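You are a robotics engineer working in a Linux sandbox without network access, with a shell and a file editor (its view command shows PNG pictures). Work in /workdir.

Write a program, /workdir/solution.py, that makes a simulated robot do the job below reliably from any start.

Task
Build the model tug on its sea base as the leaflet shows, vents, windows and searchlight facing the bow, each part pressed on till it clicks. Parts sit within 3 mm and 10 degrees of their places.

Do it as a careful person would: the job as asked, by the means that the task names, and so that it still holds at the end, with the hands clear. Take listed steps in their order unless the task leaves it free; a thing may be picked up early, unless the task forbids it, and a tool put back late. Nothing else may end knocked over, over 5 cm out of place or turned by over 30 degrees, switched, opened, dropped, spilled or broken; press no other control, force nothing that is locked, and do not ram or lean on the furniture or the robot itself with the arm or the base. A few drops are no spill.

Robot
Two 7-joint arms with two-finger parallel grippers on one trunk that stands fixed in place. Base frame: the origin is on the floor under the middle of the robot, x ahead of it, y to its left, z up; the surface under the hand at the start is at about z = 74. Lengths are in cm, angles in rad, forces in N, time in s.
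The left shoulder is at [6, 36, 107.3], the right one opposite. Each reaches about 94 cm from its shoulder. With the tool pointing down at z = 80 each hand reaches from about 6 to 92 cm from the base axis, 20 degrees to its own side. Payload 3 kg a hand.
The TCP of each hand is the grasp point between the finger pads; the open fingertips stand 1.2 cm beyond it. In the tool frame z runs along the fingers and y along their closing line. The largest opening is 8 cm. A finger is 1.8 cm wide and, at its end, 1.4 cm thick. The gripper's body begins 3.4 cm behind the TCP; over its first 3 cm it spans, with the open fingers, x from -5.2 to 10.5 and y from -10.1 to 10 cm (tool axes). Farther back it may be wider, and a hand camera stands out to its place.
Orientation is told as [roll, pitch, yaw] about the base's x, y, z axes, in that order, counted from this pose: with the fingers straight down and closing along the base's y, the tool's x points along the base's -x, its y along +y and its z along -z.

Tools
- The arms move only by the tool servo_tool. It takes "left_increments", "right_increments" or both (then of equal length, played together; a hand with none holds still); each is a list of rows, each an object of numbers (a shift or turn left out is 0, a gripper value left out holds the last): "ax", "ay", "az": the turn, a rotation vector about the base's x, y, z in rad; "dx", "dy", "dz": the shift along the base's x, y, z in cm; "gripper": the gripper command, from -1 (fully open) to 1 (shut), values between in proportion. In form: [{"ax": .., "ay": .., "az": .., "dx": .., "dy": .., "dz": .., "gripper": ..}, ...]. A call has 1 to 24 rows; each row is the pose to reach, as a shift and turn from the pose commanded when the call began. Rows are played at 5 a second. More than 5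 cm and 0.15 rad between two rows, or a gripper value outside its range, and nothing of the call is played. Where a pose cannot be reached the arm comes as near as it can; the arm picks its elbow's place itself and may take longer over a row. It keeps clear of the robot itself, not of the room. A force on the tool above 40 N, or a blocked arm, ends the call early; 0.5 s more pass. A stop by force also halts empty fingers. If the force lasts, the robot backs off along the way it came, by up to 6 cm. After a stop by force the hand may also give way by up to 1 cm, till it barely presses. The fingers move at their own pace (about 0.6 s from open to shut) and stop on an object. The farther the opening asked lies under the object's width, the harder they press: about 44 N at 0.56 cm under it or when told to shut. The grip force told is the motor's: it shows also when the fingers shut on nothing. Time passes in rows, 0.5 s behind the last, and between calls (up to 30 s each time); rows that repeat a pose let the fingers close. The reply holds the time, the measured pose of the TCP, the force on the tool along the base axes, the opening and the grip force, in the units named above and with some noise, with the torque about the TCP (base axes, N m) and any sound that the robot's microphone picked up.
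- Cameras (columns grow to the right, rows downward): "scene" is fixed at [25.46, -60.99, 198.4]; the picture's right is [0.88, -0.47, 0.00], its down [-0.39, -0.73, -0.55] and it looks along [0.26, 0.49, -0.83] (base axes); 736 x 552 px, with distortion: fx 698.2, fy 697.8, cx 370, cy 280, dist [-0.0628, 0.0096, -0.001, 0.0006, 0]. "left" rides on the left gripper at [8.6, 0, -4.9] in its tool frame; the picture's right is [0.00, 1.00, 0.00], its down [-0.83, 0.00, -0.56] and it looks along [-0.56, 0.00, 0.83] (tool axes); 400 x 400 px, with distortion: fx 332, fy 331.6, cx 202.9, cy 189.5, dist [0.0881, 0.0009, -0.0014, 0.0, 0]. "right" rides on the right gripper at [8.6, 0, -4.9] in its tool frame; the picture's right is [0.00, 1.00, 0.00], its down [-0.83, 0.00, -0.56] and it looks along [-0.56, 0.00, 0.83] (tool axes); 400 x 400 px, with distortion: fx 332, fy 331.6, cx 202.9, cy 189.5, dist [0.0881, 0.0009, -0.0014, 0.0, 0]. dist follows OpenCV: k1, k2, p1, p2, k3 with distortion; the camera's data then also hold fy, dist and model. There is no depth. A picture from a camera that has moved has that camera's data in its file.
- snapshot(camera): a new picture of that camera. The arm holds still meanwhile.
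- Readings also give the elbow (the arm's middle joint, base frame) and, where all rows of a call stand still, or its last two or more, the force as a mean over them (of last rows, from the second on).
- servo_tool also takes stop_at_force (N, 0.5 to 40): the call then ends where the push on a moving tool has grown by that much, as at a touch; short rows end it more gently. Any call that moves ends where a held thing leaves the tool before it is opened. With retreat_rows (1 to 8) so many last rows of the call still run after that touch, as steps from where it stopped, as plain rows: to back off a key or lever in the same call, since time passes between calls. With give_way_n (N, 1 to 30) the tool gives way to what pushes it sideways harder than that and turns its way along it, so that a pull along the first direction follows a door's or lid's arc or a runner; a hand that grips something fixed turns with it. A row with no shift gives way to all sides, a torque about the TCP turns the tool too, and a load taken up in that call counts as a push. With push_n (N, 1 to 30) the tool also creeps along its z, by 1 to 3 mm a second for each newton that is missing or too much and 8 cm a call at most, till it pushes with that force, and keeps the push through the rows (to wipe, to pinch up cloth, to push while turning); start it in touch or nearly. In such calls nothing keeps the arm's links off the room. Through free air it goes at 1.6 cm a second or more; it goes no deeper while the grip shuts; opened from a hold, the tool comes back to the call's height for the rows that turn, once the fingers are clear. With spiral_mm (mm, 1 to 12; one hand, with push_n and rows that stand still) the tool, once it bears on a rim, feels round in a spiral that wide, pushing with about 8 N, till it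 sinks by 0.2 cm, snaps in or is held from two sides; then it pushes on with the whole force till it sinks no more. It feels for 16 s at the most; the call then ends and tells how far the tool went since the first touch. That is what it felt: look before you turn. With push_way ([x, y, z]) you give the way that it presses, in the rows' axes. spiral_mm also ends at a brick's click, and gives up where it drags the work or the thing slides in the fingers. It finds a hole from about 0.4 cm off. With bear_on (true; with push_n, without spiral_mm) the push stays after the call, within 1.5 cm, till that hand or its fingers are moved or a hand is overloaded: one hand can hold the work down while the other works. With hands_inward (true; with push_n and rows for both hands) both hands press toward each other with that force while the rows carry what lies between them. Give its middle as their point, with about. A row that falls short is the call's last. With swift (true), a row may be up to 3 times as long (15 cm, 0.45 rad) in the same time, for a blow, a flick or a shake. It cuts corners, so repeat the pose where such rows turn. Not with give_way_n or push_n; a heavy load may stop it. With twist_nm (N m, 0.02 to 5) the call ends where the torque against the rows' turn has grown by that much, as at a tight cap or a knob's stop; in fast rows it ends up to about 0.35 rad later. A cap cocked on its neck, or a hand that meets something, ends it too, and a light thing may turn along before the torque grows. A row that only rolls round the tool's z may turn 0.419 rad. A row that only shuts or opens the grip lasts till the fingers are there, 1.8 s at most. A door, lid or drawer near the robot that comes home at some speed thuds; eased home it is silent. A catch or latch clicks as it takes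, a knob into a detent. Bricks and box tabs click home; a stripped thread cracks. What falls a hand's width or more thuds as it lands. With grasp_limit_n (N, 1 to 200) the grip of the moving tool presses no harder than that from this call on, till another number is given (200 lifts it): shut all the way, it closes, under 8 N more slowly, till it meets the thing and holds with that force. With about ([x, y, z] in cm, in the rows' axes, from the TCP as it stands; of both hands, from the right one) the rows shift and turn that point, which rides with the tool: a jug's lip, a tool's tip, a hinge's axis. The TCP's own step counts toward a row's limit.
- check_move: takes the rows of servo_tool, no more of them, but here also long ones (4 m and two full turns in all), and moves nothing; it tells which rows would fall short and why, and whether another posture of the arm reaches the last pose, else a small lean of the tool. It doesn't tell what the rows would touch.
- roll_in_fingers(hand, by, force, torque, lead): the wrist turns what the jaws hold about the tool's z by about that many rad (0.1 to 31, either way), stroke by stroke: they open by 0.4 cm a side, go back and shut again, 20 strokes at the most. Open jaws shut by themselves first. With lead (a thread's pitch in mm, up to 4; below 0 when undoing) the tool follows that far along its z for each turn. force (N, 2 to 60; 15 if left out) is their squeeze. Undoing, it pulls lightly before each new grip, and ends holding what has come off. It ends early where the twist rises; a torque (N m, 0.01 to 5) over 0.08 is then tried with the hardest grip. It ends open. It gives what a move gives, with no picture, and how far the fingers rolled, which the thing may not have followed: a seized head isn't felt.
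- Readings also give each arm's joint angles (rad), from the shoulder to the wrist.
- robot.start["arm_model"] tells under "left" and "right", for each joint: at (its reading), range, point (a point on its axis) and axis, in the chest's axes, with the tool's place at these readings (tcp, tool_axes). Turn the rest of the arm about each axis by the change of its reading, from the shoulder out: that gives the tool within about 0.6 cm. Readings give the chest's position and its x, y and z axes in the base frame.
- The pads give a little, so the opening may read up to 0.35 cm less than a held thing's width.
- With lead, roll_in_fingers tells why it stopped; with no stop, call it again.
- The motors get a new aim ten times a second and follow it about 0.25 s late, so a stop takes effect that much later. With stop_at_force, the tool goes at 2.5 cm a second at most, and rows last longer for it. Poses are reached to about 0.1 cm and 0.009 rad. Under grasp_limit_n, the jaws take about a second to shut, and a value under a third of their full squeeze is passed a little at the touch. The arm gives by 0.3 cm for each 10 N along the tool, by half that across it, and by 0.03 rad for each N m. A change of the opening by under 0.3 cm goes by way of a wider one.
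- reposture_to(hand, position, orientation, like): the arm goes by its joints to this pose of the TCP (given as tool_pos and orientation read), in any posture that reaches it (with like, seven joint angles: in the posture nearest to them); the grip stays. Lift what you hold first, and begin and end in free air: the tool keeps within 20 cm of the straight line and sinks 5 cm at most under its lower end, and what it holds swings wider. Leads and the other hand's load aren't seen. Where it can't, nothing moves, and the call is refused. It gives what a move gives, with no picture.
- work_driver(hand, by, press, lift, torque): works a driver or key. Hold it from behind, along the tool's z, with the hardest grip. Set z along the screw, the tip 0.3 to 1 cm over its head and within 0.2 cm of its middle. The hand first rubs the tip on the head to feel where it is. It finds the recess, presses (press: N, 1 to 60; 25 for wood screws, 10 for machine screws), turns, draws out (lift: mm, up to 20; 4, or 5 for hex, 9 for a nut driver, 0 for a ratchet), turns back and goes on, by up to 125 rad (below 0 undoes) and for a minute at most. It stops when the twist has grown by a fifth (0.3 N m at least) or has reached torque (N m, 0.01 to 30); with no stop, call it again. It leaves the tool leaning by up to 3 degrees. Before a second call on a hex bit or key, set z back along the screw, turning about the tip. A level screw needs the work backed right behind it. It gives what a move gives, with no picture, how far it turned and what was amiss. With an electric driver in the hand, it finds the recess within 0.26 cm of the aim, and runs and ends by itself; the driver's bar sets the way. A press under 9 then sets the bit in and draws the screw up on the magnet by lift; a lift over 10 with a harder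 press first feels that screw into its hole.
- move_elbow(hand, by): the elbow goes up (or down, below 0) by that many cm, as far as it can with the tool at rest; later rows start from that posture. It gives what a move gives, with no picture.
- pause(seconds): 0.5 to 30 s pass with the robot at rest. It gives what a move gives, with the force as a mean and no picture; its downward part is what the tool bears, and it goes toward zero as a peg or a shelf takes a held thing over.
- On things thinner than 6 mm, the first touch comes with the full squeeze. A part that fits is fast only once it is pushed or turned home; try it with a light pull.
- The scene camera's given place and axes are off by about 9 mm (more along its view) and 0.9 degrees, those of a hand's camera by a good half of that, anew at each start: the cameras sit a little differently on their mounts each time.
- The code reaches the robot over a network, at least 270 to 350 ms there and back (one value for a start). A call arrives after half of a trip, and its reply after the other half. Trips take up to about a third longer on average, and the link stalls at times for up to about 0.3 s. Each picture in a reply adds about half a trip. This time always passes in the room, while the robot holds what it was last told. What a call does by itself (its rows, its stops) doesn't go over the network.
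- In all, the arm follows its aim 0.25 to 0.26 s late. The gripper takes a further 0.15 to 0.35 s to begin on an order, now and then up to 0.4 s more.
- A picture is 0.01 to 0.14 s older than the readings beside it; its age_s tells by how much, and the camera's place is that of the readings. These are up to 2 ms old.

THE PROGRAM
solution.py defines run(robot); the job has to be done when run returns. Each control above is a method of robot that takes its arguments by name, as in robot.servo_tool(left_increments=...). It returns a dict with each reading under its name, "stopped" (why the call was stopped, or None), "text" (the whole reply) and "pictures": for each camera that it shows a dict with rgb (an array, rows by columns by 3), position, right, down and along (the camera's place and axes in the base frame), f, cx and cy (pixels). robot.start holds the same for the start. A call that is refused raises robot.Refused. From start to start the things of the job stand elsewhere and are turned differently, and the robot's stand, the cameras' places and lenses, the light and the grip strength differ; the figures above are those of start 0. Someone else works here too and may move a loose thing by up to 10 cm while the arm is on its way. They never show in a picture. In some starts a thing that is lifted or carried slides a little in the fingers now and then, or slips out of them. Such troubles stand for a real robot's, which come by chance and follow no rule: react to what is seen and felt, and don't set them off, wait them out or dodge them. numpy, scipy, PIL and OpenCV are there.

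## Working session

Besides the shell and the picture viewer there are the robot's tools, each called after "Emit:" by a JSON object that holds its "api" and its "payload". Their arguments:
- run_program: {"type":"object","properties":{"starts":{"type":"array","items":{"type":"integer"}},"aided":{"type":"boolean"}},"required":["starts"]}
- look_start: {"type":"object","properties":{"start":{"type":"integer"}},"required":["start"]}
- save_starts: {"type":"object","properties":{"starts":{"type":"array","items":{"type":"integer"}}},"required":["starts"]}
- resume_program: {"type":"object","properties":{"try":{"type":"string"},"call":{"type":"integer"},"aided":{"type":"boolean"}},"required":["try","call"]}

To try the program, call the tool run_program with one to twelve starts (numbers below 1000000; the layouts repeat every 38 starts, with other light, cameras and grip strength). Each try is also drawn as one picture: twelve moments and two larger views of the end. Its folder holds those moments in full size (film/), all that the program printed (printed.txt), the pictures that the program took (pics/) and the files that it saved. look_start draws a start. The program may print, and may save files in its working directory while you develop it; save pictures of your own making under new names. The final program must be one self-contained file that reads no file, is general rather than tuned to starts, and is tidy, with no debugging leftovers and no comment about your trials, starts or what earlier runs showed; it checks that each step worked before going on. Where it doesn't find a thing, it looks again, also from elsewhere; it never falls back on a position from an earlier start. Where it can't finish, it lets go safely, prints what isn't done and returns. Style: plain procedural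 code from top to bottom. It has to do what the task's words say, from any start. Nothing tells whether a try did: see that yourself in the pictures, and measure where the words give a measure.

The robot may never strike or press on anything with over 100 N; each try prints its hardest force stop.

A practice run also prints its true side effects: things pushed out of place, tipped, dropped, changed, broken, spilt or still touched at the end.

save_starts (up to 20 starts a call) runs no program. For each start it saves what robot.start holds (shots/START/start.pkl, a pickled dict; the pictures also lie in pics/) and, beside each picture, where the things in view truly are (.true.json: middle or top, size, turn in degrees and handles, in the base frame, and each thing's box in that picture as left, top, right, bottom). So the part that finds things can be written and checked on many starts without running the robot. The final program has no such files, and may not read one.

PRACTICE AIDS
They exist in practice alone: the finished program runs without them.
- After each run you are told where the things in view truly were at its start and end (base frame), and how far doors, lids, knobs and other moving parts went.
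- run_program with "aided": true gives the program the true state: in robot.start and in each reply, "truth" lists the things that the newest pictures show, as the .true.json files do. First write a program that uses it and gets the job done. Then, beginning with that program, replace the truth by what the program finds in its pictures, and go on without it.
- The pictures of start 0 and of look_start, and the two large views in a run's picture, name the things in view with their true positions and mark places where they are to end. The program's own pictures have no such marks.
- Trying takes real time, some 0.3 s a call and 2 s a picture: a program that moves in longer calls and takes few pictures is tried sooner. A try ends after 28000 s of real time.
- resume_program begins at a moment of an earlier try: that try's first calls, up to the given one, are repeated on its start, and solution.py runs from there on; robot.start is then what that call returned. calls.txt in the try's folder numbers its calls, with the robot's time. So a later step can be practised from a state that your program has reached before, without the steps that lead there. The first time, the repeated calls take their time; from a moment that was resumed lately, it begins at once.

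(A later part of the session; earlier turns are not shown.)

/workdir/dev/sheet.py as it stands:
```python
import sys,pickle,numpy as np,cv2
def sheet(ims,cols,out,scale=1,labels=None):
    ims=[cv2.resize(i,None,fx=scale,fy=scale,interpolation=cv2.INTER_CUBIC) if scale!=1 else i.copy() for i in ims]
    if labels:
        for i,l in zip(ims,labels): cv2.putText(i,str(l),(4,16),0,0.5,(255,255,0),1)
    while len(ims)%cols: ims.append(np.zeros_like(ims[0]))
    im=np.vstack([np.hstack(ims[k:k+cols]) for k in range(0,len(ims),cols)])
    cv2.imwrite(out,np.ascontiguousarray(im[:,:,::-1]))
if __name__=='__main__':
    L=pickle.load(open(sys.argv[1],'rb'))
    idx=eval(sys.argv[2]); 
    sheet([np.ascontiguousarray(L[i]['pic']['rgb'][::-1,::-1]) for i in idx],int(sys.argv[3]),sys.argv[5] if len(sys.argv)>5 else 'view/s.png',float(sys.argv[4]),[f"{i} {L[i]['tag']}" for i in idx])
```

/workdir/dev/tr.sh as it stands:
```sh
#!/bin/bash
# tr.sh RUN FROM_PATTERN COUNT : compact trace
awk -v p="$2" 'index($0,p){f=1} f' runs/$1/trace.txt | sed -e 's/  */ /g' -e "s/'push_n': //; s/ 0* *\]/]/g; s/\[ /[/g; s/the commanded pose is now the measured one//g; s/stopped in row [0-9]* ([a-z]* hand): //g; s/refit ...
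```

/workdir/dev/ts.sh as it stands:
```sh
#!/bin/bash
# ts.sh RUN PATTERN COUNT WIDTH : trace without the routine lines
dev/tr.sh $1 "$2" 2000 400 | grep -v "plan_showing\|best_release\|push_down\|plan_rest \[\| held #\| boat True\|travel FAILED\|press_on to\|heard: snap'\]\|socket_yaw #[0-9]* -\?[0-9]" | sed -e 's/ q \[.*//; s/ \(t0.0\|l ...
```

```bash
cd /workdir && cat src/g_plan.py
```

```text
# ---------------------------------------------------------------- planning grips and paths

job = {}     # the boat so far and its pose, the leaflet's pose, the loose parts and the other things on the table
GAP = 1.6    # how much wider than a part the fingers open to take it
RELEASE_GAP = 1.2
TIP_ROOM = 0.2  # how far the fingertips stay over what a part stands on
REGRIP = 4   # the cost of putting a part down to take it anew
RESCUE = 14  # the cost of a grip that only gets a fallen part out of a tight place
HOPELESS = 20  # the cost of a grip by which a part cannot be seated
HOVER = 2.0  # the height over its seat from which a part is lined up
PITCHES, ROLLS = np.radians([0, 11, -11, 22, -22, 32, -32, 42, -42]), np.radians([0, 8, -8, 15, -15, 22, -22])


def stands(pose):
    return tilt_of(pose) < 0.45


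def scene_without(part=None):
    loose = [(MODELS[p["kind"]], p["pose"]) for p in job["loose"] if p is not part and p["pose"] is not None]
    return [(job["boat"], job["base"]), (MODELS["leaflet"], job["leaflet"]), *loose]


def cloud(model, pose):
    if "cloud" not in model:
        model["cloud"] = np.vstack([model["corners"], skin_of(model, int(200 * model["radius"]))[0]])
    return carry(pose, model["cloud"])


def hand_model(width):
    return make_model([(block(*box.T.ravel()), UNKNOWN) for box in hand_boxes(width)])


OPEN_HAND = hand_model(8)


def obstacles(part=None):
    return np.vstack([job["others"], *[cloud(*thing) for thing in scene_without(part)]])


def near(points, place, radius=34):
    return points[np.linalg.norm(points[:, :2] - place[:2], axis=1) < radius]


def gaps(pose, boxes, points):
    """How far each of some boxes, given in a pose's frame, stays from the points and from the table."""
    local = pose[:3, :3].T @ (points - pose[:3, 3]).T
    for axis in (2, 0, 1):
        local = local[:, (local[axis] > boxes[:, 0, axis].min() - 2) & (local[axis] < boxes[:, 1, axis].max() + 2)]
    x, y, z = (np.maximum(boxes[:, :1, axis] - local[axis], local[axis] - boxes[:, 1:, axis]) for axis in range(3))
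    return (np.maximum(np.maximum(x, y), z).min(1, initial=2),
            (boxes * pose[2, :3]).min(1).sum(1) + pose[2, 3] - TABLE_Z)


def clearances(hand, pose, boxes, points):
    """The gaps of some boxes on a tool, followed by those of the forearm's end."""
    along = pose[:3, 2]
    aside = unit(np.cross(along, shoulder(hand) - pose[:3, 3]))
    wrist = pose_of(pose[:3, 3] - WRIST_BACK * along, np.c_[np.cross(aside, along), aside, along])
    return np.hstack([gaps(pose, boxes, points), gaps(wrist, FOREARM_BOXES, points)])


def awkwardness(hand, pose, width, points):
    """The cost of working at a tool pose, and of the way in and out; infinite where the hand cannot."""
    spare, room, boxes = np.inf, np.inf, hand_boxes(width)
    for shift in (0 * UP, -3 * pose[:3, 2], 3 * UP, 9 * UP - 4 * pose[:3, 2]):
        spare = min(spare, reach_to_spare(hand, shifted(pose, shift)))
        if spare < 0.3:
            return np.inf
        apart, above = clearances(hand, shifted(pose, shift), boxes, points)
        room = min(room, apart[:6].min() * 4 - 0.2, apart[6:].min(), above[6:].min())
        if room < -0.5 or above.min() < 0.1:
            return np.inf
    return 0.1 * max(0, 4 - spare) + max(0, 1.5 - spare) + 0.6 * max(0, 1.5 - room) + 8 * max(0, 0.6 - room)


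def can_see(hand, tool, point):
    """Whether the boat leaves a point in sight of a hand's camera."""
    return in_sight(job["boat"], job["base"], (tool @ rig["mount"][hand])[:3, 3], point)[0]


def best_seat(hand, held, kind, width, points):
    """The easiest way to seat a part that lies so in the hand: (cost, its pose on the base)."""
    def cost(place):
        tool = job["base"] @ place @ inverse(held)
        blind = not can_see(hand, tool, (job["base"] @ place)[:3, 3] + 0.8 * UP)
        return awkwardness(hand, tool, width + RELEASE_GAP, points) + 1.5 * blind

    count = SYMMETRY.get(kind, 1)
    places = [upright(*job["seat"], 2 * np.pi * k / count) for k in range(count)]
    return min(((cost(place), place) for place in places), key=first)


def seating_cost(hand, part, grip, width, points, otherwise):
    """What it costs to seat a part by a grip, or what it costs otherwise if that is too tight a fit.
    As long as a socket has not been seen, this is a mean over its turns."""
    turns = np.radians((0, 30, 60)) if part["kind"] in ROUND and not part["socket"] else (0,)
    costs = [best_seat(hand, inverse(grip) @ upright(0, 0, 0, yaw), part["kind"], width, points)[0] for yaw in turns]
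    return np.mean([cost if cost < job["tightest"] else otherwise for cost in costs])


def tool_turn(yaw, pitch=0.0, roll=0.0):
    return turn(UP * yaw) @ turn((0, pitch, 0)) @ turn((roll, 0, 0)) @ TOOL_DOWN


def lowest_points(rotation, width):
    """How high the lowest points of the fingers and of the rest of the hand are over the TCP."""
    lowest = (hand_boxes(width) * rotation[2]).min(1).sum(1)
    return np.array([lowest[:6].min(), lowest[6:].min()])


def standing_grips(kind):
    """Ways to take a standing part, as (cost, the tool's pose in its frame, width), the plainest first."""
    grips = []
    rolls = ROLLS[:1] if kind in SLENDER else ROLLS
    for (angle, x, z, width, dislike), side, pitch, roll in product(GRIPS[kind], (90, -90), PITCHES, rolls):
        rotation = tool_turn(np.radians(angle + side), pitch, roll)
        fingers, body = z + lowest_points(rotation, width + GAP)
        raised = max(0, TIP_ROOM - fingers)
        if raised < (0.8 if kind in LONG else 0.5) and body + raised > 0.4:
            cost = dislike + 2 * abs(pitch) + (4 if kind == "hull" else 12) * abs(roll)
            grips.append((cost, pose_of((x, 0, z + raised), rotation), width))
    return sorted(grips, key=first)


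def held_edgewise(kind, held):
    """Whether a long part has a finger on its underside. It is then set down aslant on its edge and nudged over."""
    return kind in LONG and abs(held[1, 2]) > 0.8


def best_release(kind, held, width):
    """How to let a held part go so that it ends most nearly upright, seen from the place on the table:
    (cost, the tool's pose, how far the part falls, the pose in which it comes to rest)."""
    model, nudged, releases = MODELS[kind], held_edgewise(kind, held), []
    leans = [*product(range(-50, 51, 5), [0]), *product([0], (-33, 33) if nudged else range(-55, 56, 10))]
    for rotation in [held[:3, :3].T] + [tool_turn(0, *np.radians(lean)) for lean in leans]:
        pose, lean = set_down(model, rotation @ held[:3, :3]), tilt_of(rotation @ TOOL_DOWN)
        tool = pose @ inverse(held)
        fall = max(0, *((0.15, 0.7) - lowest_points(rotation, width + RELEASE_GAP) - tool[2, 3]))
        if lean < 1 and fall < 5:
            freed = turn(0.5 * (nudged and fall == 0) * np.cross(rotation[:, 2], UP)) @ pose[:3, :3]
            rested = tipped_to_rest(model, freed)
            swing = turn_vector(rested @ freed.T)
            unlucky = tipped_to_rest(model, turn(-0.12 * unit(swing)) @ freed)
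            cost = (3 * (tilt_of(rested) + max(tilt_of(rested), tilt_of(unlucky))) + 2 * np.linalg.norm(swing)
                    + fall * (2 if kind in SLENDER else 1) + 0.5 * lean)
            releases.append((cost, shifted(tool, fall * UP), fall, set_down(model, rested)))
    return min(releases, key=first)


def pad_gap(model, grip, side):
    """How far from the TCP one finger's pad meets a part, by a grip given in the part's frame."""
    pad = carry(grip, [(x, 0, z) for x, z in product(np.linspace(-0.9, 0.9, 13), np.linspace(-0.3, 1.2, 11))])
    eye = carry(grip, (0, 500 * side, 0))
    return 500 - cast(model, np.eye(4), eye, unit(pad - eye))[0].min()


def grips_across(model, up, place, line):
    """Grips at a place on a fallen part that close along a line, all in the part's frame: (lean, grip, width)."""
    for side, pitch in product((1, -1), np.radians([0, 12, -12, 24, -24, 38, -38, 50, -50])):
        along = turn(pitch * line) @ unit((line @ up) * line - up)
        grip = pose_of(place - 0.45 * along, np.c_[np.cross(side * line, along), side * line, along])
        fingers = (hand_boxes(np.ptp(model["corners"] @ line) + GAP)[:6] * (up @ grip[:3, :3])).min(1).sum(1).min()
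        grip = shifted(grip, up * max(0, (model["corners"] @ up).min() + TIP_ROOM - grip[:3, 3] @ up - fingers))
        plus, minus = pad_gap(model, grip, 1), pad_gap(model, grip, -1)
        if 0.3 < plus + minus < 8 - GAP:
            yield abs(pitch), grip @ pose_of((0, (plus - minus) / 2, 0)), plus + minus


def lying_grips(kind, pose):
    """Ways to take a part that has fallen over. The better they serve to stand it up, the less they cost; the dearest
    serve only to get it out of a tight place, or to turn it by shutting on it askew."""
    model, up, grips = MODELS[kind], pose[2, :3], []
    lines = [(line, False) for line in np.eye(3) if abs(line @ up) < 0.45]
    if kind in (*ROUND, "vent", "mast") and abs(up[2]) < 0.8:
        across = unit(np.cross(up, UP))
        lines = [(turn(np.radians(angle) * up) @ across, angle % 90 > 0) for angle in (0, 90, 40, -40)]
    for line, askew in lines:
        if (abs(line[2]) < 0.5 and not askew) or kind in LONG:
            upper_edge = np.sign(up[1]) * (model["high"][1] - 0.2) * (abs(line[2]) > 0.5)
            for lean, grip, width in grips_across(model, up, np.insert(LYING_GRIPS[kind], 1, upper_edge), line):
                grips.append((best_release(kind, inverse(grip), width)[0] + 0.5 * lean, grip, width))
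        aside = unit(np.cross(line, up))
        for share in (0, 0.3, -0.3, 0.48, -0.48):
            place = model["middle"] + share * np.ptp(model["corners"] @ aside) * aside
            grips += [(RESCUE + 3 * askew + lean + 9 * share ** 2, grip, width)
                      for lean, grip, width in grips_across(model, up, place, line)]
    return sorted(grips, key=first)


def grips_for(kind, pose):
    return standing_grips(kind) if stands(pose) else lying_grips(kind, pose)


def best_grip(part, pose, grips, points, by_detour=None):
    """The best of some grips for a part at a pose, or None. Seating it counts too, if the cost is given
    of doing so by a detour over the table."""
    model, best = MODELS[part["kind"]], dict(cost=np.inf)
    around = near(np.vstack([points, cloud(model, pose)]), pose[:3, 3])
    at_seat = near(points, carry(job["base"], job["seat"]))
    for (cost, grip, width), hand in product(grips, HANDS):
        cost += 0.01 * abs(pose[1, 3] - 36 * SIDE[hand])
        cost += sum(2 for other, tool in part["failed"] if other == hand and np.abs(tool - pose @ grip).max() < 0.6)
        cost += sum(1 + (other == hand) for other, tried in part["in_vain"] if tried[2, :3] @ grip[2, :3] > 0.995)
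        if cost < best["cost"]:
            blind = not can_see(hand, pose @ grip @ pose_of((0, 0, -4)), carry(pose, model["middle"]) + 0.5 * UP)
            cost += awkwardness(hand, pose @ grip, width + GAP, around) + 1.5 * blind
        if cost < best["cost"] and by_detour:
            cost += seating_cost(hand, part, grip, width, at_seat, by_detour)
        if cost < best["cost"]:
            best = dict(cost=cost, hand=hand, grip=grip, width=width)
    return best if best["cost"] < np.inf else None


def drag_ways(part, points):
    """The free ways along which a part can be drawn, first those after which it is easiest to take."""
    start, ways = part["pose"], []
    skin, grips = cloud(MODELS[part["kind"]], start), grips_for(part["kind"], start)[:36]
    tree = cKDTree(points[points[:, 2] > skin[:, 2].min() + 0.3])
    present = tree.query(skin)[0].min()
    for distance, heading in product((4, 7), np.arange(12) * np.pi / 6):
        way = distance * turn(UP * heading)[:, 0]
        rooms = [tree.query(skin + share * way)[0].min() for share in (0.25, 0.5, 0.75, 1)]
        end = shifted(start, way)
        if min(rooms) > min(1.0, present - 0.2) and end[0, 3] > TABLE_FRONT + 4:
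            taking = best_grip(part, end, grips, points) or dict(cost=20 + 0.5 * end[0, 3])
            ways.append((taking["cost"] + 0.05 * distance - 0.3 * min(rooms[-1], 4), way))
    return [way for _, way in sorted(ways, key=first)]


# How shut fingers can bear on a thing: their lean, and the place on their tips that touches it.
FINGERTIPS = [(0, 0), (0, 0.7), (0, -0.7), (0.2, 0.6), (-0.2, -0.6), (0.4, -0.8), (-0.4, 0.8), (0.75, -0.8),
              (-0.75, 0.8)]


def plan_drag(part, points):
    """How shut fingertips can bear on a part and draw it to a better place: (hand, its pose, the way), or None."""
    model, touches = MODELS[part["kind"]], []
    skin, around = cloud(model, part["pose"]), near(points, part["pose"][:3, 3])
    for share in (0, -0.4, 0.4, -0.8, 0.8) if part["kind"] in LONG else (0,):
        place = carry(part["pose"], model["balance"] + (share * model["high"][0], 0, 0))
        place[2] = near(skin, place, 1.2)[:, 2].max()
        for hand, yaw, (pitch, edge) in product(HANDS, np.arange(12) * np.pi / 6, FINGERTIPS):
            tool = pose_of(place, tool_turn(yaw_of(job["base"]) + yaw, pitch)) @ pose_of((-edge, 0, -1.2))
            cost = awkwardness(hand, shifted(tool, 0.3 * UP), 0, around) + abs(pitch) + abs(edge) + 3 * abs(share)
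            if cost < np.inf:
                touches.append((cost, hand, tool))
    for way, (cost, hand, tool) in product(drag_ways(part, points), sorted(touches, key=first)[:12]):
        if all(awkwardness(hand, shifted(tool, 0.3 * UP + share * way), 0, around) < cost + 2 for share in (0.5, 1)):
            return hand, tool, way
    return None


def next_grips(part, stance, points):
    """The few grips that serve best once a part rests in a stance: (cost, hand, grip, width)."""
    at_seat, suited = near(points, carry(job["base"], job["seat"])), []
    for (cost, grip, width), hand in product(grips_for(part["kind"], stance), HANDS):
        if len(suited) < 8 or cost < suited[-1][0]:
            cost += seating_cost(hand, part, grip, width, at_seat, HOPELESS) if stands(stance) else 0
            suited = sorted([*suited, (cost, hand, grip, width)], key=first)[:8]
    return suited


def plan_rest(hand, part, release, stance):
    """A free place on the table, as a pose, where a held part can be let go and taken again a better way; or None."""
    model, points, best = MODELS[part["kind"]], obstacles(part), (np.inf, None)
    suited, tree = next_grips(part, stance, points), cKDTree(points[:, :2])
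    places = GRID[::8, ::8][job["bare"][::8, ::8]]
    merit = (np.minimum(tree.query(places)[0], model["radius"] + 7)
             - 0.15 * np.linalg.norm(places - (58, 8 * SIDE[hand]), axis=1))
    for _ in range(16):
        place = places[merit.argmax()]
        around = near(points, place)
        for yaw in np.arange(12) * np.pi / 6:
            spot = upright(*place, TABLE_Z, yaw)
            cost = awkwardness(hand, spot @ release, part["width"] + RELEASE_GAP, around)
            if cost < best[0] and tree.query(cloud(model, spot @ stance)[:, :2])[0].min() > 1.5:
                cost += min([40] + [more + awkwardness(taker, spot @ stance @ grip, width + GAP, around)
                                    for more, taker, grip, width in suited])
                best = min(best, (cost, spot), key=first)
        if not suited or best[0] < suited[0][0] + 1.2:
            break
        merit[np.linalg.norm(places - place, axis=1) < 7] = -np.inf
    return best[1]


def plan_touch(kind, place, spots):
    """How to reach one of some spots of a seated part with the fingertips: the hand, its pose and its opening."""
    pose, best = job["base"] @ place, (5, None)
    points = near(obstacles(), pose[:3, 3])
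    for pitch, (x, z, width), hand, degrees in product(PITCHES[:5], spots, HANDS, range(90, 450, 30)):
        cost = 4 * abs(pitch) + 0.3 * (degrees % 90 > 0) + 0.5 * (hand != job["hand"]) + 0.1 * width
        if cost < best[0] and (width == 0 or degrees % 180 == 0):
            rotation = tool_turn(np.radians(degrees), pitch)
            tip = (-0.6 * np.sign(rotation[2, 0]) * (pitch != 0), 0.4 * (kind == "mast"), 1.2)
            tool = pose @ pose_of((x, 0, z) - rotation @ tip, rotation)
            cost += awkwardness(hand, shifted(tool, 0.7 * UP), width, points)
            cost += 8 * max(0, 0.3 - gaps(tool, hand_boxes(width)[6:], points)[0].min())
            best = min(best, (cost, (hand, tool, width)), key=first)
    return best[1]


def plan_showing(hand, part, lean):
    """How a hand can show a held part's underside to the other, low over the table and far from its edges, since it
    would roll far after a high fall: the tool's poses with the part upright and leant, and the other's; or None."""
    points, held, best = obstacles(), part["held"], (np.inf, None)
    tree = cKDTree(points)
    for z, yaw, x, y in product((79.5, 81, 83, 86, 89, 93, 98, 104), (0, 0.4, -0.4, 0.8, -0.8), range(47, 76, 4),
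                                range(-32, 33, 4)):
        cost = 0.6 * z + abs(yaw) + 0.006 * (x - 63) ** 2 + 0.03 * abs(y - 8 * SIDE[hand])
        if cost < best[0]:
            leant = tool_at((0, 0, 0), yaw, turn(UP * yaw) @ (-SIDE[hand] * lean, 0, 0))
            leant = shifted(leant, (x, y, z) - carry(leant, held[:3, 3]))
            face = leant @ held
            erect = pose_of(leant[:3, 3], turn(tilt_of(face) * unit(np.cross(face[:3, 2], UP))) @ leant[:3, :3])
            viewpoint = aimed_at(OTHER[hand], face[:3, 3], 15, np.arctan2(face[1, 2], face[0, 2]), -1.1)
            sight = np.linspace((erect @ held)[:3, 3], (viewpoint @ rig["mount"][OTHER[hand]])[:3, 3], 10)
            cost += 0 if tree.query(sight)[0].min() > 3 else np.inf
            for side, tool, width in ((hand, leant, 3), (hand, erect, 3), (OTHER[hand], viewpoint, 8)):
                cost += awkwardness(side, tool, width, points) if cost < best[0] else 0
            best = min(best, (cost, (erect, leant, viewpoint)), key=first)
    return best[1]


def load_of(hand):
    return next((part for part in job["loose"] if part["held"] is not None and hand == job["hand"]), None)


def holds(hand, part):
    return abs(opening(hand) - part["width"]) < 0.5 and opening(hand) > 0.1


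def plan_way(hand, goal, boxes, may_rise):
    """The corners of a way up, across and down to a pose on which some boxes on the tool stay clear; or None."""
    start, best = tool_pose(hand), (0.3, None)
    points = np.vstack([obstacles(), cloud(OPEN_HAND, tool_pose(OTHER[hand]))])
    for rise, bend in product((0, 2, 4, 7, 10, 14, 18, 23, -3, -6, -10, -15, -30), (False, True)):
        level = max(start[2, 3], goal[2, 3]) + rise
        ends = [shifted(start, UP * max(0, level - start[2, 3]) * may_rise),
                shifted(goal, UP * max(0, level - goal[2, 3]))]
        drawn_in = [shifted(pose, (min(0, 62 - pose[0, 3]), 0, 0)) for pose in ends]
        way, room = [ends[0], *drawn_in * bend, ends[1]], 2.0
        for pose in way[:1] * int(ends[0][2, 3] > start[2, 3]) + path_through(hand, way, 0.7):
            room = min(room, clearances(hand, pose, boxes, points).min(), 3 * reach_to_spare(hand, pose) + 1.2)
            if room <= best[0]:
                break
        best = max(best, (room, way), key=first)
        if room >= 2.0:
            break
    return best[1]


def travel(hand, goal, width=None):
    """Moves the tool and what it holds to a pose, clear of everything. Tells whether it got there."""
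    boxes, load = hand_boxes(max(opening(hand), width or 0)), load_of(hand)
    gently = {"stop_at_force": 6} if load or clearances(hand, goal, boxes, obstacles()).min() < 2 else {}
    if load:
        width, corners = None, carry(load["held"], MODELS[load["kind"]]["corners"])
        boxes = np.vstack([boxes, [[corners.min(0), corners.max(0)]]])
    for may_rise in (True, False):
        way = plan_way(hand, goal, boxes, may_rise)
        if way is not None and (way[0][2, 3] < tool_pose(hand)[2, 3] + 0.3 or move(hand, way[0])):
            return move(hand, *way[1:], width=width) and (way[-1][2, 3] < goal[2, 3] + 0.3
                                                          or move(hand, goal, pace=0.6, **gently))
        if load and not holds(hand, load):
            break
    return False
```

```bash
cd /workdir && cat dev/edge.py; for d in runs/04[2-5]_start*; do grep -B1 "move -> short" $d/trace.txt | awk -v d=$d '/move -> short/{ if (prev !~ /left the tool|changed by|DEV SLIP/) print substr(d,6), substr($0,1,210)} {prev=$0}'; done | head -40
```

```text
_STARTS = {0: [56.31, 23.66], 1: [40.89, 3.63], 2: [50.89, 24.23], 3: [63.32, 18.48], 4: [52.92, 15.99], 5: [56.8, 30.42], 6: [53.19, 17.43], 7: [57.03, 25.14], 8: [65.14, 23.65], 9: [44.36, 32.68], 10: [54.42, 26.15], 11: [47.37, 24.63], 12: [45.83, 27.65], 13: [66.3, 22.2], 14: [52.96, 35.31], 15: [52.75, 26.39], 16: [52.11, 32.63], 17: [54.99, 21.77], 18: [47.57, 25.97], 19: [57.31, 27.59]}
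def _start_no():
    return next((s for s in _STARTS if np.abs(np.subtract(_STARTS[s], rig["start"]["left_tool_pos"][:2])).sum() < 0.05), None)
_EDGE = {0: {"deckhouse": (3.0, 1)}, 1: {"deckhouse": (-3.0, 2)}, 2: {"deckhouse": (6.2, 0)}, 4: {"hull": (6.3, 5), "deckhouse": (2.0, 2)}, 6: {"hull": (-8.8, 6), "deckhouse": (3.4, 0)}, 9: {"hull": (7.0, 8), "deckhouse": (-8.6, 0)}}
_press_on = press_on
def press_on(hand, part, place):
    drop = _EDGE.get(_start_no(), {}).pop(part["kind"], None)
    if drop is None: return _press_on(hand, part, place)
    tool = shifted(job["base"] @ shifted(place, (0, drop[0], 0)), (HOVER + drop[1]) * UP) @ inverse(part["held"])
    park(OTHER[hand]); travel(hand, tool); set_opening(hand, part["width"] + 1); set_opening(hand, part["width"] + 1); set_opening(hand, 0)
    _say("DEV SLIP", part["kind"], drop); return False
042_start9 283   735    move -> short left [ 45.17 -21.54 112.12] y-150 l[ 19. -33.] at [ 45.08 -18.83 112.13] y-146 l[ 18. -32.] q [ 0.47  0.53  0.87  1.46 -1.01  1.57 -1.12]
042_start9 354   917    move -> short right [64.02 11.16 87.78] y179 l[ -0. -32.] at [62.68  8.85 87.57] y179 l[ -1. -32.] q [ 2.86 -1.66 -1.56  1.75 -2.21  1.55 -1.66]
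042_start9 356   920    move -> short right [64.02 11.16 89.57] y179 l[ -0. -32.] at [62.81  8.75 89.72] y178 l[ -1. -32.] q [ 2.85 -1.58 -1.57  1.75 -2.14  1.52 -1.64]
042_start9 389  1003    move -> short right [64.12 11.16 87.55] y179 l[ -0. -32.] at [61.72  9.03 87.6 ] y178 l[ -1. -32.] q [ 2.86 -1.62 -1.58  1.76 -2.18  1.54 -1.61]
042_start9 390  1004    move -> short right [64.12 11.16 87.6 ] y179 l[ -0. -32.] at [61.75  8.98 87.61] y178 l[ -1. -32.] q [ 2.86 -1.64 -1.57  1.77 -2.19  1.55 -1.61]
042_start9 423  1087    move -> short right [64.3  11.21 87.61] y179 l[ -0. -32.] at [61.51  8.83 87.52] y177 l[ -2. -32.] q [ 2.86 -1.62 -1.58  1.77 -2.18  1.56 -1.6 ]
042_start9 425  1090    move -> short right [64.3  11.21 89.52] y179 l[ -0. -32.] at [61.81  8.78 89.59] y177 l[ -2. -32.] q [ 2.86 -1.61 -1.55  1.77 -2.16  1.58 -1.62]
042_start9 458  1174    move -> short right [64.09 11.16 87.7 ] y179 l[ -0. -32.] at [61.62  8.79 87.52] y177 l[ -2. -32.] q [ 2.86 -1.66 -1.56  1.77 -2.21  1.58 -1.61]
042_start9 460  1177    move -> short right [64.09 11.16 89.52] y179 l[ -0. -32.] at [61.65  8.76 89.58] y177 l[ -2. -32.] q [ 2.86 -1.61 -1.55  1.77 -2.16  1.58 -1.61]
042_start9 493  1261    move -> short right [64.15 11.22 87.53] y179 l[ -0. -32.] at [61.63  8.97 87.42] y177 l[ -2. -32.] q [ 2.86 -1.66 -1.57  1.77 -2.21  1.57 -1.62]
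042_start9 495  1264    move -> short right [64.15 11.22 89.42] y179 l[ -0. -32.] at [61.78  8.82 89.44] y177 l[ -2. -32.] q [ 2.86 -1.58 -1.57  1.77 -2.13  1.55 -1.61]
042_start9 528  1348    move -> short right [64.09 11.21 87.56] y179 l[ -0. -32.] at [61.6   8.98 87.45] y178 l[ -1. -32.] q [ 2.86 -1.62 -1.59  1.77 -2.17  1.54 -1.6 ]
042_start9 530  1351    move -> short right [64.09 11.21 89.45] y179 l[ -0. -32.] at [61.76  8.87 89.57] y177 l[ -2. -32.] q [ 2.86 -1.57 -1.57  1.77 -2.13  1.55 -1.6 ]
042_start9 563  1436    move -> short right [64.18 11.19 87.72] y179 l[ -0. -32.] at [61.66  8.95 87.58] y177 l[ -1. -32.] q [ 2.86 -1.64 -1.57  1.77 -2.19  1.56 -1.61]
042_start9 565  1439    move -> short right [64.18 11.19 89.58] y179 l[ -0. -32.] at [61.72  8.84 89.64] y177 l[ -1. -32.] q [ 2.85 -1.57 -1.57  1.77 -2.13  1.55 -1.6 ]
043_start49 450  1137   move -> short left [58.75 16.02 89.44] y0 l[-72.   0.] at [56.08 17.43 89.46] y-36 l[-55.  -9.] q [-0.81  1.05  0.98  1.83 -2.82 -0.57  2.07]
043_start49 451  1138   move -> short left [58.75 16.1  89.46] y0 l[-89.   0.] at [56.13 17.27 89.36] y-34 l[-57.  -9.] q [-0.81  1.07  0.98  1.83 -2.8  -0.57  2.07]
043_start49 452  1139   move -> short left [58.75 16.07 89.36] y-0 l[-80.   0.] at [56.13 17.05 89.32] y-31 l[-58. -10.] q [-0.82  1.1   0.98  1.83 -2.77 -0.57  2.07]
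043_start49 453  1145    move -> short left [48.26 23.76 89.32] y-75 l[41. 11.] at [54.94 17.79 89.17] y-37 l[-45.  -8.] q [-0.68  0.84  0.83  1.88 -2.74 -0.57  2.09]
043_start53 454  1150    move -> short left [ 48.15 -14.98  79.09] y-129 l[ 39. -31.] at [ 48.14 -15.   114.91] y-129 l[ 39. -32.] q [ 0.69  0.64  0.68  1.18 -1.11  1.95 -1.03]
043_start54 618  1638   move -> short left [47.85  2.27 76.29] y-195 l[-11. -41.] at [45.91  2.74 78.71] y-195 l[-11. -40.] q [-1.47 -0.89  2.3   2.54 -0.08 -0.58 -2.12]
043_start56 482  1204   move -> short left [79.4   8.26 76.23] y-136 l[ 35. -36.] at [79.35  8.17 76.35] y-136 l[ 34. -36.] q [ 0.48  1.16  0.01  1.15 -1.17  0.92 -1.08]
045_start85 250   645    move -> short right [62.78  4.28 85.66] y90 l[ 0. -0.] at [62.94  4.16 92.73] y89 l[0. 0.] q [ 2.85 -1.46 -1.54  1.49 -1.46  1.61 -0.36]
045_start85 266   679   move -> short right [ 62.84   4.27 105.  ] y90 l[-0.  0.] at [62.86  4.12 92.58] y90 l[-0.  0.] q [ 2.86 -1.39 -1.61  1.49 -1.38  1.55 -0.37]
045_start85 362   935   move -> short right [51.99 14.12 84.61] y63 l[ 56. -29.] at [ 51.9   14.06 102.02] y63 l[ 56. -29.] q [ 2.86 -0.98 -1.73  2.17  0.64 -0.58 -1.49]
045_start87 367   989   move -> short left [47.99 23.33 76.29] y-165 l[ 11. -41.] at [45.06 22.72 79.73] y-165 l[ 12. -40.] q [-1.51 -0.86  2.21  2.85  0.07 -0.56 -1.94]
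045_start88 342   887    move -> short right [48.35 22.5  81.27] y165 l[-11. -41.] at [ 48.25  22.24 117.18] y165 l[-11. -41.] q [ 0.9   0.43  0.28  1.37 -0.87  1.32 -1.52]
045_start91 285   739    move -> short right [62.99  7.23 91.63] y87 l[ 0. -0.] at [61.33  5.33 91.62] y97 l[-0. -0.] q [ 2.86 -1.44 -1.58  1.53 -1.45  1.57 -0.45]
045_start91 286   740    move -> short right [62.99  7.23 91.62] y87 l[ 0. -0.] at [61.4   5.2  91.73] y97 l[ 0. -0.] q [ 2.86 -1.42 -1.6   1.53 -1.42  1.55 -0.45]
045_start91 422  1083   move -> short right [48.01  2.14 83.12] y63 l[ 56. -29.] at [ 47.82   2.11 100.23] y63 l[ 56. -29.] q [ 2.48 -0.71 -1.8   2.62 -0.07 -0.58 -0.77]
045_start91 430  1109   move -> short right [48.45  5.93 86.62] y67 l[ 58. -25.] at [48.31  5.93 96.19] y67 l[ 58. -24.] q [ 2.67 -0.85 -1.96  2.5  -0.1  -0.58 -0.86]
```

```bash
cd /workdir && dev/tr.sh 045_start85 "== wheelhouse" 42 230; echo; dev/ts.sh 045_start91 "== roof" 30 200
```

```text
216 556 fit_part =========== wheelhouse
216 556 grasp [47.66 33.98 74.] y158.2 t0.0 left cost 4.5 w3.35 [47.66 33.98 76.] y-22 l[-0. 0.]
221 569 recheck True #51 share 0.46 cert 0.62 [47.69 34. 74.] y158.2 t0.0 | err [-0.02 0. 0.06] y0.2 tilt 0
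225 577 held #52 share 0.81 w3.33 [-0.06 0. 1.97] | err [-0.07 -0. -0.02] y0.4 tilt 0
226 580 put_down wheelhouse
226 580 best_release cost 0.0 lean 0 fall 0.0 lands 0
226 580 plan_rest [48.4 -12.4 74.] y0.0 t0.0
231 591 held #53 share [0.78, 0.38, 0.16] w3.33 [-0.09 -0. 1.92] | err [-0.03 -0.05 0.11] y0.1 tilt 0
234 600 push_down 2 z75.98 [48.29 -12.42] F[-0.2, 0.1, 1.8] open 0
236 604 grasp [48.29 -12.4 74.] y-0.0 t0.0 right cost 0.8 w3.35 [48.29 -12.4 76.] y180 l[0. 0.]
242 627 recheck True #54 share 0.52 cert 0.42 [48.14 -12.37 74.] y-0.5 t0.0 | err [-0.05 0.03 0.06] y-0.5 tilt 0
246 635 held #55 share 0.81 w3.38 [0.07 -0.02 2.06] | err [-0.13 0.05 -0.03] y-0.2 tilt 0
247 638 press_on to [62.78 4.28 83.66] y90 l[0. -0.]
250 645 move short right [62.78 4.28 85.66] y90 l[0. -0.] at [62.94 4.16 92.73] y89 l[0. 0.] q [2.85 -1.46 -1.54 1.49 -1.46 1.61 -0.36]
250 645 travel FAILED right [62.78 4.28 85.66] y90 l[0. -0.] at [62.94 4.16 92.73] y89 l[0. 0.]
250 645 press_on False
250 645 press_on to [62.78 4.28 83.66] y90 l[0. -0.]
253 651 held #56 share [0.86, 0.44, 0.32] w3.38 [0.06 -0.03 2.05] | err [0.03 0.07 -0.01] y0.2 tilt 1
253 651 boat True #[56] share 0.73 [61.65 9.23 74.] y-90.0 t0.0 | err [-0.09 0.04 0.05] y0.0 tilt 0
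256 658 push_down 3 z84.04 [62.81 4.29] F[1.2, 2.9, 3.0] open 0
258 661 > servo r {'stop_at_force': 4} [62.91, 4.0, 84.61] F [-0.2, -0.2, -0.6] w 3.38 ['heard: pop']
260 667 push_down 3 z84.28 [62.85 3.98] F[0.1, -0.7, 3.3] open 1
263 674 > servo r {3} [62.82, 4.3, 83.7] F [0.8, -0.2, 1.5] w 3.38 ['heard: snap']
263 674 push_down 3 z83.70 [62.82 4.3] F[0.8, -0.2, 1.5] open 0
263 674 press_on True
265 678 fit_part True
266 679 move short right [62.84 4.27 105.] y90 l[-0. 0.] at [62.86 4.12 92.58] y90 l[-0. 0.] q [2.86 -1.39 -1.61 1.49 -1.38 1.55 -0.37]
273 706 push_down 3 z85.98 [62.78 4.13] F[-1.0, -0.6, 3.4] open 1
274 709 touch wheelhouse 0.06 open 1
281 731 push_down 6 z82.99 [62.88 14.65] F[0.0, -1.7, 6.3] open 1
282 733 touch deckhouse 0.1 open 1
287 746 > servo l {10} [62.82, 21.3, 80.64] F [-0.4, 1.5, 10.0] w 0.0 ['heard: snap']
287 746 push_down 10 z80.64 [62.82 21.3] F[-0.4, 1.5, 10.0] open 0
288 748 touch hull 0.04 open 0
288 748 fit_part =========== roof
288 748 grasp [46. 23.65 74.] y-77.3 t0.0 left cost 0.5 w3.92 [46. 23.65 75.55] y-77 l[11. 2.]
292 755 recheck True #57 share 0.63 cert 0.74 [46.03 23.63 74.] y-76.8 t0.0 | err [0.03 -0.07 0.02] y0.2 tilt 0
296 763 held #58 share 0.75 w3.93 [-0.35 -0. 1.5] | err [-0.02 -0.09 -0.08] y0.3 tilt 0
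297 766 press_on to [62.86 4.28 85.74] y-90 l[11. -0.]
301 774 held #59 share [0.94, 0.72, 0.53] w3.93 [-0.36 -0.01 1.47] | err [0. -0.04 0.04] y0.8 tilt 1
301 774 boat True #[59] share 0.71 [61.69 9.12 74.] y-90.2 t0.0 | err [-0.05 -0.07 0.05] y-0.2 tilt 0
303 782 press_on True

662 fit_part =========== roof
662 grasp [48.0 8.1 74.] y71.6 left cost 4.3 w3.9 [48.0 8.1 75.4] y-108
670 recheck True #63 share 0.5 cert 0.6 [48.0 8.1 74.] y72.1 | err [-0.0 0.0 0.0] y0.1 tilt 0
680 put_down roof
701 grasp [48.3 -10. 74.] y0.0 right cost 0.3 w3.9 [48.3 -10. 75.4] y180
723 recheck True #66 share 0.5 cert 0.7 [48.3 -9.9 74.] y0.9 | err [-0.0 0.0 0.0] y-0.1 tilt 0
739 move short right [62.9 7.2 91.6] y87 at [61.3 5.3 91.6] y97
739 press_on False
740 move short right [62.9 7.2 91.6] y87 at [61.4 5.2 91.7] y97
740 press_on False
740 put_down roof
763 seek roof
782 search roof 0.7[56. -15. 74.]t0 0.7[56. -15. 74.]t0 0.7[56. -15. 74.]t0
800 search roof 0.7[56. -15. 74.]t0 0.7[56. -15. 74.]t0 0.7[56. -15. 74.]t0
800 seek [55.5 -14.7 74.] y0.3 | err [-0.0 0. 0.0] y0.3 tilt 0
800 grasp [55.5 -14.7 74.] y0.3 right cost 0.8 w3.9 [55.5 -14.7 75.5] y180 l[0. -11.]
820 recheck True #75 share 0.6 cert 0.7 [55.5 -14.6 74.] y0.6 | err [-0.0 0.0 0.0] y0.6 tilt 0
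848 press_on True
852 fit_part True
865 touch roof 0.2 open 0
865 fit_part =========== mast
865 grasp [86.3 -19.4 74.] y121.4 right cost 2.3 w0.5 [86.3 -19.4 81.9] y31 l[6. -9.]
873 recheck True #78 share 0.6 cert 0.5 [86.2 -19.4 74.] y124.8 | err [-0.0 0.0 0.0] y-0.2 tilt 0
905 press_on True
908 fit_part True
908 fit_part =========== winch
908 grasp [67.4 -17.6 74.] y-122.5 left cost 3.3 w2.5 [67.4 -17.6 75.8] y-123 l[-4. -7.]
925 recheck True #81 share 0.3 cert 0.5 [67.4 -17.7 74.] y-122.7 | err [-0.0 -0.0 0.0] y0.3 tilt 0
986 press_on True
990 fit_part True
```

```bash
cd /workdir && for s in 85 87 88 91; do dev/ts.sh 045_start$s "== buoy" 30 200; echo; done
```

```text
895 fit_part =========== buoy
895 grasp [79.0 30.4 74.] y-159.1 left cost 3.9 w2.3 [79.0 30.4 75.6] y-84 l[-22. -2.]
902 recheck True #66 share 0.9 cert 0.6 [79.0 30.4 74.] y-159.1 | err [-0.0 -0.0 -0.0] y-12.1 tilt 0
935 move short right [51.9 14.1 84.6] y63 l[56. -29.] at [51.9 14.0 102.0] y63 l[56. -29.]
1001 press_on True
1006 fit_part True

874 fit_part =========== buoy
874 grasp [56.6 24.9 74.] y121.8 left cost 4.0 w2.3 [56.6 24.9 75.6] y47 l[-31. 29.]
893 recheck True #72 share 0.9 cert 0.5 [56.6 25. 74.] y121.8 | err [-0. -0. -0.0] y14.8 tilt 0
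942 put_down buoy
967 grasp [48.4 23.6 74.] y120.0 left cost 2.1 w2.3 [48.4 23.6 75.6] y-165 l[11. -41.]
987 recheck True #76 share 0.9 cert 0.6 [48.5 23.4 74.] y120.0 | err [0.0 -0.0 -0.0] y-0.0 tilt 0
989 move short left [47.9 23.3 76.2] y-165 l[11. -41.] at [45.0 22.7 79.7] y-165 l[12. -40.]
1001 grasp False w7.9
1001 grasp [48.5 23.4 74.] y120.0 left cost 2.1 w2.3 [48.5 23.4 75.6] y-75 l[41. 11.]
1010 recheck True #77 share 0.8 cert 0.4 [48.5 23.4 74.] y120.0 | err [0.0 -0.0 -0.0] y-0.0 tilt 0
1039 press_on True
1043 fit_part True

780 fit_part =========== buoy
780 grasp [69.6 33.9 74.] y-159.0 left cost 5.9 w2.3 [69.6 33.9 75.6] y51 l[17. -14.]
792 recheck True #63 share 0.9 cert 0.6 [69.6 34.0 74.] y-159.0 | err [0.0 0.0 -0.0] y-2.0 tilt 0
840 put_down buoy
865 grasp [53.2 21.2 74.] y90.0 right cost 2.6 w2.3 [53.2 21.2 75.6] y165 l[-11. -41.]
887 move short right [48.3 22.5 81.2] y165 l[-11. -41.] at [48.2 22.2 117.1] y165 l[-11. -41.]
896 grasp False w7.9
896 grasp [53.2 21.2 74.] y90.0 left cost 3.8 w2.3 [53.2 21.2 75.6] y-30 l[-11. -19.]
903 recheck True #67 share 1.0 cert 0.6 [53.2 21.2 74.] y90.0 | err [0.1 -0.0 -0.0] y1.0 tilt 0
958 press_on True
962 fit_part True

1000 fit_part =========== buoy
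1000 grasp [76.3 33.3 74.] y-157.9 left cost 3.9 w2.3 [76.3 33.3 75.6] y-83 l[-22. -3.]
1008 recheck False #84 share 0.0 cert 0.5 None 
1015 grasp False w7.9
1015 seek buoy
1028 search buoy 0.6[70. 39. 74.]t0 0.6[70. 39. 74.]t0 0.6[70. 39. 74.]t0
1044 search buoy 0.6[70. 39. 74.]t0 0.6[70. 39. 74.]t0 0.6[70. 39. 74.]t0
1044 seek [70.1 38.7 74.] y-110.0 | err [-0.0 -0. -0.0] y-31.0 tilt 0
1044 grasp [70.1 38.7 74.] y-110.0 left cost 3.9 w2.3 [70.1 38.7 75.6] y-5 l[-2. -22.]
1054 recheck True #91 share 0.9 cert 0.6 [70.1 38.7 74.] y-110.0 | err [-0.0 0.0 -0.0] y-31.0 tilt 0
1083 move short right [48.0 2.1 83.1] y63 l[56. -29.] at [47.8 2.1 100.2] y63 l[56. -29.]
1109 move short right [48.4 5.9 86.6] y67 l[58. -25.] at [48.3 5.9 96.1] y67 l[58. -24.]
1168 press_on True
1171 fit_part True
```

```bash
cd /workdir && head -30 dev/t58.py; ls dev; grep -n "short right \[48.35" -B6 runs/045_start88/trace.txt | cut -c1-260
```

```text
exec(open('/workdir/dev/off.py').read())
for p in sorted(glob.glob('runs/043_*/log.pkl'))[int(sys.argv[1])::2]:
    log,_=load(p)
    for kind in ROUND:
        n=next((k for k,v in enumerate(log) if v['tag'].startswith('pick_up') and any(q['kind']==kind and q['held'] is not None for q in v['state']['loose'])),None)
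        if n is None: continue
        restore(p,n); part=next(q for q in job['loose'] if q['held'] is not None); h=log[n]['hand']; t=time.time()
        o=plan_showing(h,part,0.9); f=o[1]@part['held']; c=(o[2]@rig['mount'][OTHER[h]])[:3,3]
        print(p[14:16],kind[:5],h[0],'from',log[n]['tool'][:2,3].round(),'face',f[:3,3],'yaw',np.degrees(coordinates(h,o[1])[3]).round(),'tilt',np.degrees(tilt_of(f)).round(),'oblique',np.degrees(np.arccos(unit(f[:3,3]-c)@f[:3,2])).round(),'viewer',o[2][:3,3].round(),[round(float(awkwardness(s,q,w,obstacles())),1) for s,q,w in zip((h,h,OTHER[h]),o,(3,3,8))],round(time.time()-t,1))
askew.py
cal0.py
cal13_left.npy
cal13_right.npy
cases.pkl
crops.py
e1.py
e2.py
e3.py
e4.py
e5.py
e6.py
ed.py
edge.py
exp.py
exp2.py
explib.py
fit.pkl
fitm.py
kin0.py
mk.py
o.png
off.py
ortho.py
overview.py
pmodels.py
pops.py
rolls.py
s1.py
seeks.sh
sheet.py
show.py
slips.py
sockets.pkl
stances.py
sum.sh
t0.py
t1.py
t10.py
t11.py
t12.py
t13.py
t14.py
t15.py
t16.py
t17.py
t18.py
t2.py
t20.py
t21.py
t22.py
t23.py
t24.py
t25.py
t26.py
t27.py
t28.py
t29.py
t3.py
t30.py
t31.py
t32.py
t33.py
t34.py
t35.py
t36.py
t37.py
t38.py
t39.py
t4.py
t40.py
t41.py
t42.py
t43.py
t44.py
t45.py
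t46.py
t47.py
t48.py
t49.py
t5.py
t50.py
t51.py
t52.py
t53.py
t54.py
t55.py
t56.py
t57.py
t58.py
t59.py
t6.py
t60.py
t7.py
t8.py
t9.py
tail.py
tr.sh
ts.sh
x1.py
x_drag.py
xh.py
145-327   840  put_down buoy
146-327   840   best_release -> cost 0.2 lean 22 fall 0.0 lands 0
147-327   840   plan_rest -> [53.2 21.2 74. ] y90.0 t0.0
148-331   852   refit_held -> #66 share [0.84, 0.84, 0.84] w2.22 [0.58 0.04 1.58] | err [ 0.14 -0.08 -0.02] y1.0 tilt 0
149-334   861   push_down -> 2 z75.70 [53.14 21.21] F[0.5, -0.2, 3.4] open 0
150-336   865  grasp [53.2 21.2 74. ] y90.0 t0.0 right cost 2.6 w2.30 [53.2  21.2  75.69] y165 l[-11. -41.]
151:342   887    move -> short right [48.35 22.5  81.27] y165 l[-11. -41.] at [ 48.25  22.24 117.18] y165 l[-11. -41.] q [ 0.9   0.43  0.28  1.37 -0.87  1.32 -1.52]
```

```bash
cd /workdir && cat dev/off.py; sed -n 335,348p runs/045_start88/calls.txt | cut -c1-250; sed -n 143,156p runs/045_start88/trace.txt | cut -c1-200
```

```text
import pickle,sys,glob,time,os
import numpy as np
np.set_printoptions(precision=3,suppress=True,linewidth=170)
sys.path.insert(0,'/workdir/dev')
from sheet import sheet
for f in sorted(glob.glob('/workdir/src/*.py')): exec(compile(open(f).read(),f,'exec'))
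KIND={'model sea base':'base','model hull':'hull','deckhouse':'deckhouse','wheelhouse':'wheelhouse','wheelhouse roof':'roof','cowl vent':'vent','model smokestack':'smokestack','lifeboat':'lifeboat','model winch':'winch','model mast':'mast','model buoy':'buoy'}
def load(path):
    D=pickle.load(open(path,'rb'))
    rig.update(start=D['start'],mount=D['mount'],trim=D.get('trim') or {h:np.eye(4) for h in HANDS},reading=dict(D['start']),heard=[],table={},pose={})
    T={}
    for v in D['log']:
        for t in v.get('truth') or []:
            if t['name'] in KIND and not any(k==KIND[t['name']] and np.hypot(*(p[:2,3]-t['centre'][:2]))<1 for k,p in T.values()):
                T[len(T)]=(KIND[t['name']],upright(*t['centre'][:2],74,np.radians(t['yaw'])))
    return D['log'],list(T.values())
def flip(im): return np.ascontiguousarray(im[::-1,::-1])
def overlay(v,scene,w=None,at=None,sc=2,others=()):
    im=cv2.resize(np.clip(v['rgb']*1.2,0,255).astype(np.uint8),None,fx=sc,fy=sc,interpolation=cv2.INTER_CUBIC)
    for m,p in scene:
        px=visible_edges(m,p,v,others,2)[1]
        for u in ((px+0.5)*sc-0.5).round().astype(int): im[u[1],u[0]]=(0,255,0)
    if w:
        c=(project(v,at)*sc).clip(w*sc,(400-w)*sc).astype(int); im=im[c[1]-w*sc:c[1]+w*sc,c[0]-w*sc:c[0]+w*sc]
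    return flip(im)

def restore(path,n):
    """Sets job/rig to the state at view n of a log."""
    D=pickle.load(open(path,'rb')); st=D['log'][n]['state']
    job.update(base=st['base'],leaflet=st['leaflet'],loose=[dict(p,views=[],failed=p.get('failed',[]),in_vain=[]) for p in st['loose']],others=D['others'],bare=D['bare'],foreign=D.get('foreign'),tightest=4,hand=D['log'][n]['hand'],seat=STEPS[0][2])
    set_built(st.get('parts',[]))

_LOGS={}
def case(c):
    """Restores a collected search: (part, views, others)."""
    if c['path'] not in _LOGS: _LOGS.clear(); _LOGS[c['path']]=load(c['path'])[0]; [read_table(v) for v in _LOGS[c['path']][:12]]
    log=_LOGS[c['path']]; restore(c['path'],c['ns'][0])
    part=[p for p in job['loose'] if p['kind']==c['kind'] and p['pose'] is None][0]; part.setdefault("pressed",False); job["seat"]=steps_left()[0][2]
    return part,[read_table(log[n]) for n in c['ns']],scene_without(part)
def P(kind,c,p): return f"{c:.2f}{carry(p,MODELS[kind]['middle']).round(1)}t{np.degrees(tilt_of(p)):.0f}".replace('  ',' ').replace('[ ','[')
335 862.7 s servo_tool
336 864.9 s servo_tool
337 869.1 s servo_tool
338 872.0 s servo_tool
339 876.8 s reposture_to
340 879.8 s servo_tool
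341 885.5 s servo_tool
342 887.3 s servo_tool
343 892.9 s servo_tool
344 895.5 s servo_tool
345 899.5 s servo_tool
346 902.9 s servo_tool
347 903.2 s snapshot
348 906.7 s servo_tool
317   802  plan_showing -> [75.58  9.22 80.51] y0 l[-52.   0.] / [71.92  2.13 83.03] y63 l[ 56. -29.]
324   829  socket_yaw -> #65 1.5
327   840  put_down buoy
327   840   best_release -> cost 0.2 lean 22 fall 0.0 lands 0
327   840   plan_rest -> [53.2 21.2 74. ] y90.0 t0.0
331   852   refit_held -> #66 share [0.84, 0.84, 0.84] w2.22 [0.58 0.04 1.58] | err [ 0.14 -0.08 -0.02] y1.0 tilt 0
334   861   push_down -> 2 z75.70 [53.14 21.21] F[0.5, -0.2, 3.4] open 0
336   865  grasp [53.2 21.2 74. ] y90.0 t0.0 right cost 2.6 w2.30 [53.2  21.2  75.69] y165 l[-11. -41.]
342   887    move -> short right [48.35 22.5  81.27] y165 l[-11. -41.] at [ 48.25  22.24 117.18] y165 l[-11. -41.] q [ 0.9   0.43  0.28  1.37 -0.87  1.32 -1.52]
342   887   travel -> FAILED right [48.35 22.5  81.27] y165 l[-11. -41.] at [ 48.25  22.24 117.18] y165 l[-11. -41.]
344   896  grasp -> False w7.95
344   896  grasp [53.2 21.2 74. ] y90.0 t0.0 left cost 3.8 w2.30 [53.2  21.2  75.65] y-30 l[-11. -19.]
347   903   recheck -> True #67 share 1.0 cert 0.65 [53.26 21.28 74.  ] y90.0 t0.0 | err [ 0.16 -0.02 -0.01] y1.0 tilt 0
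351   911  refit_held -> #68 share 0.95 w2.2 [0.61 0.04 1.5 ] | err [ 0.21  0.01 -0.02] y1.2 tilt 0
```

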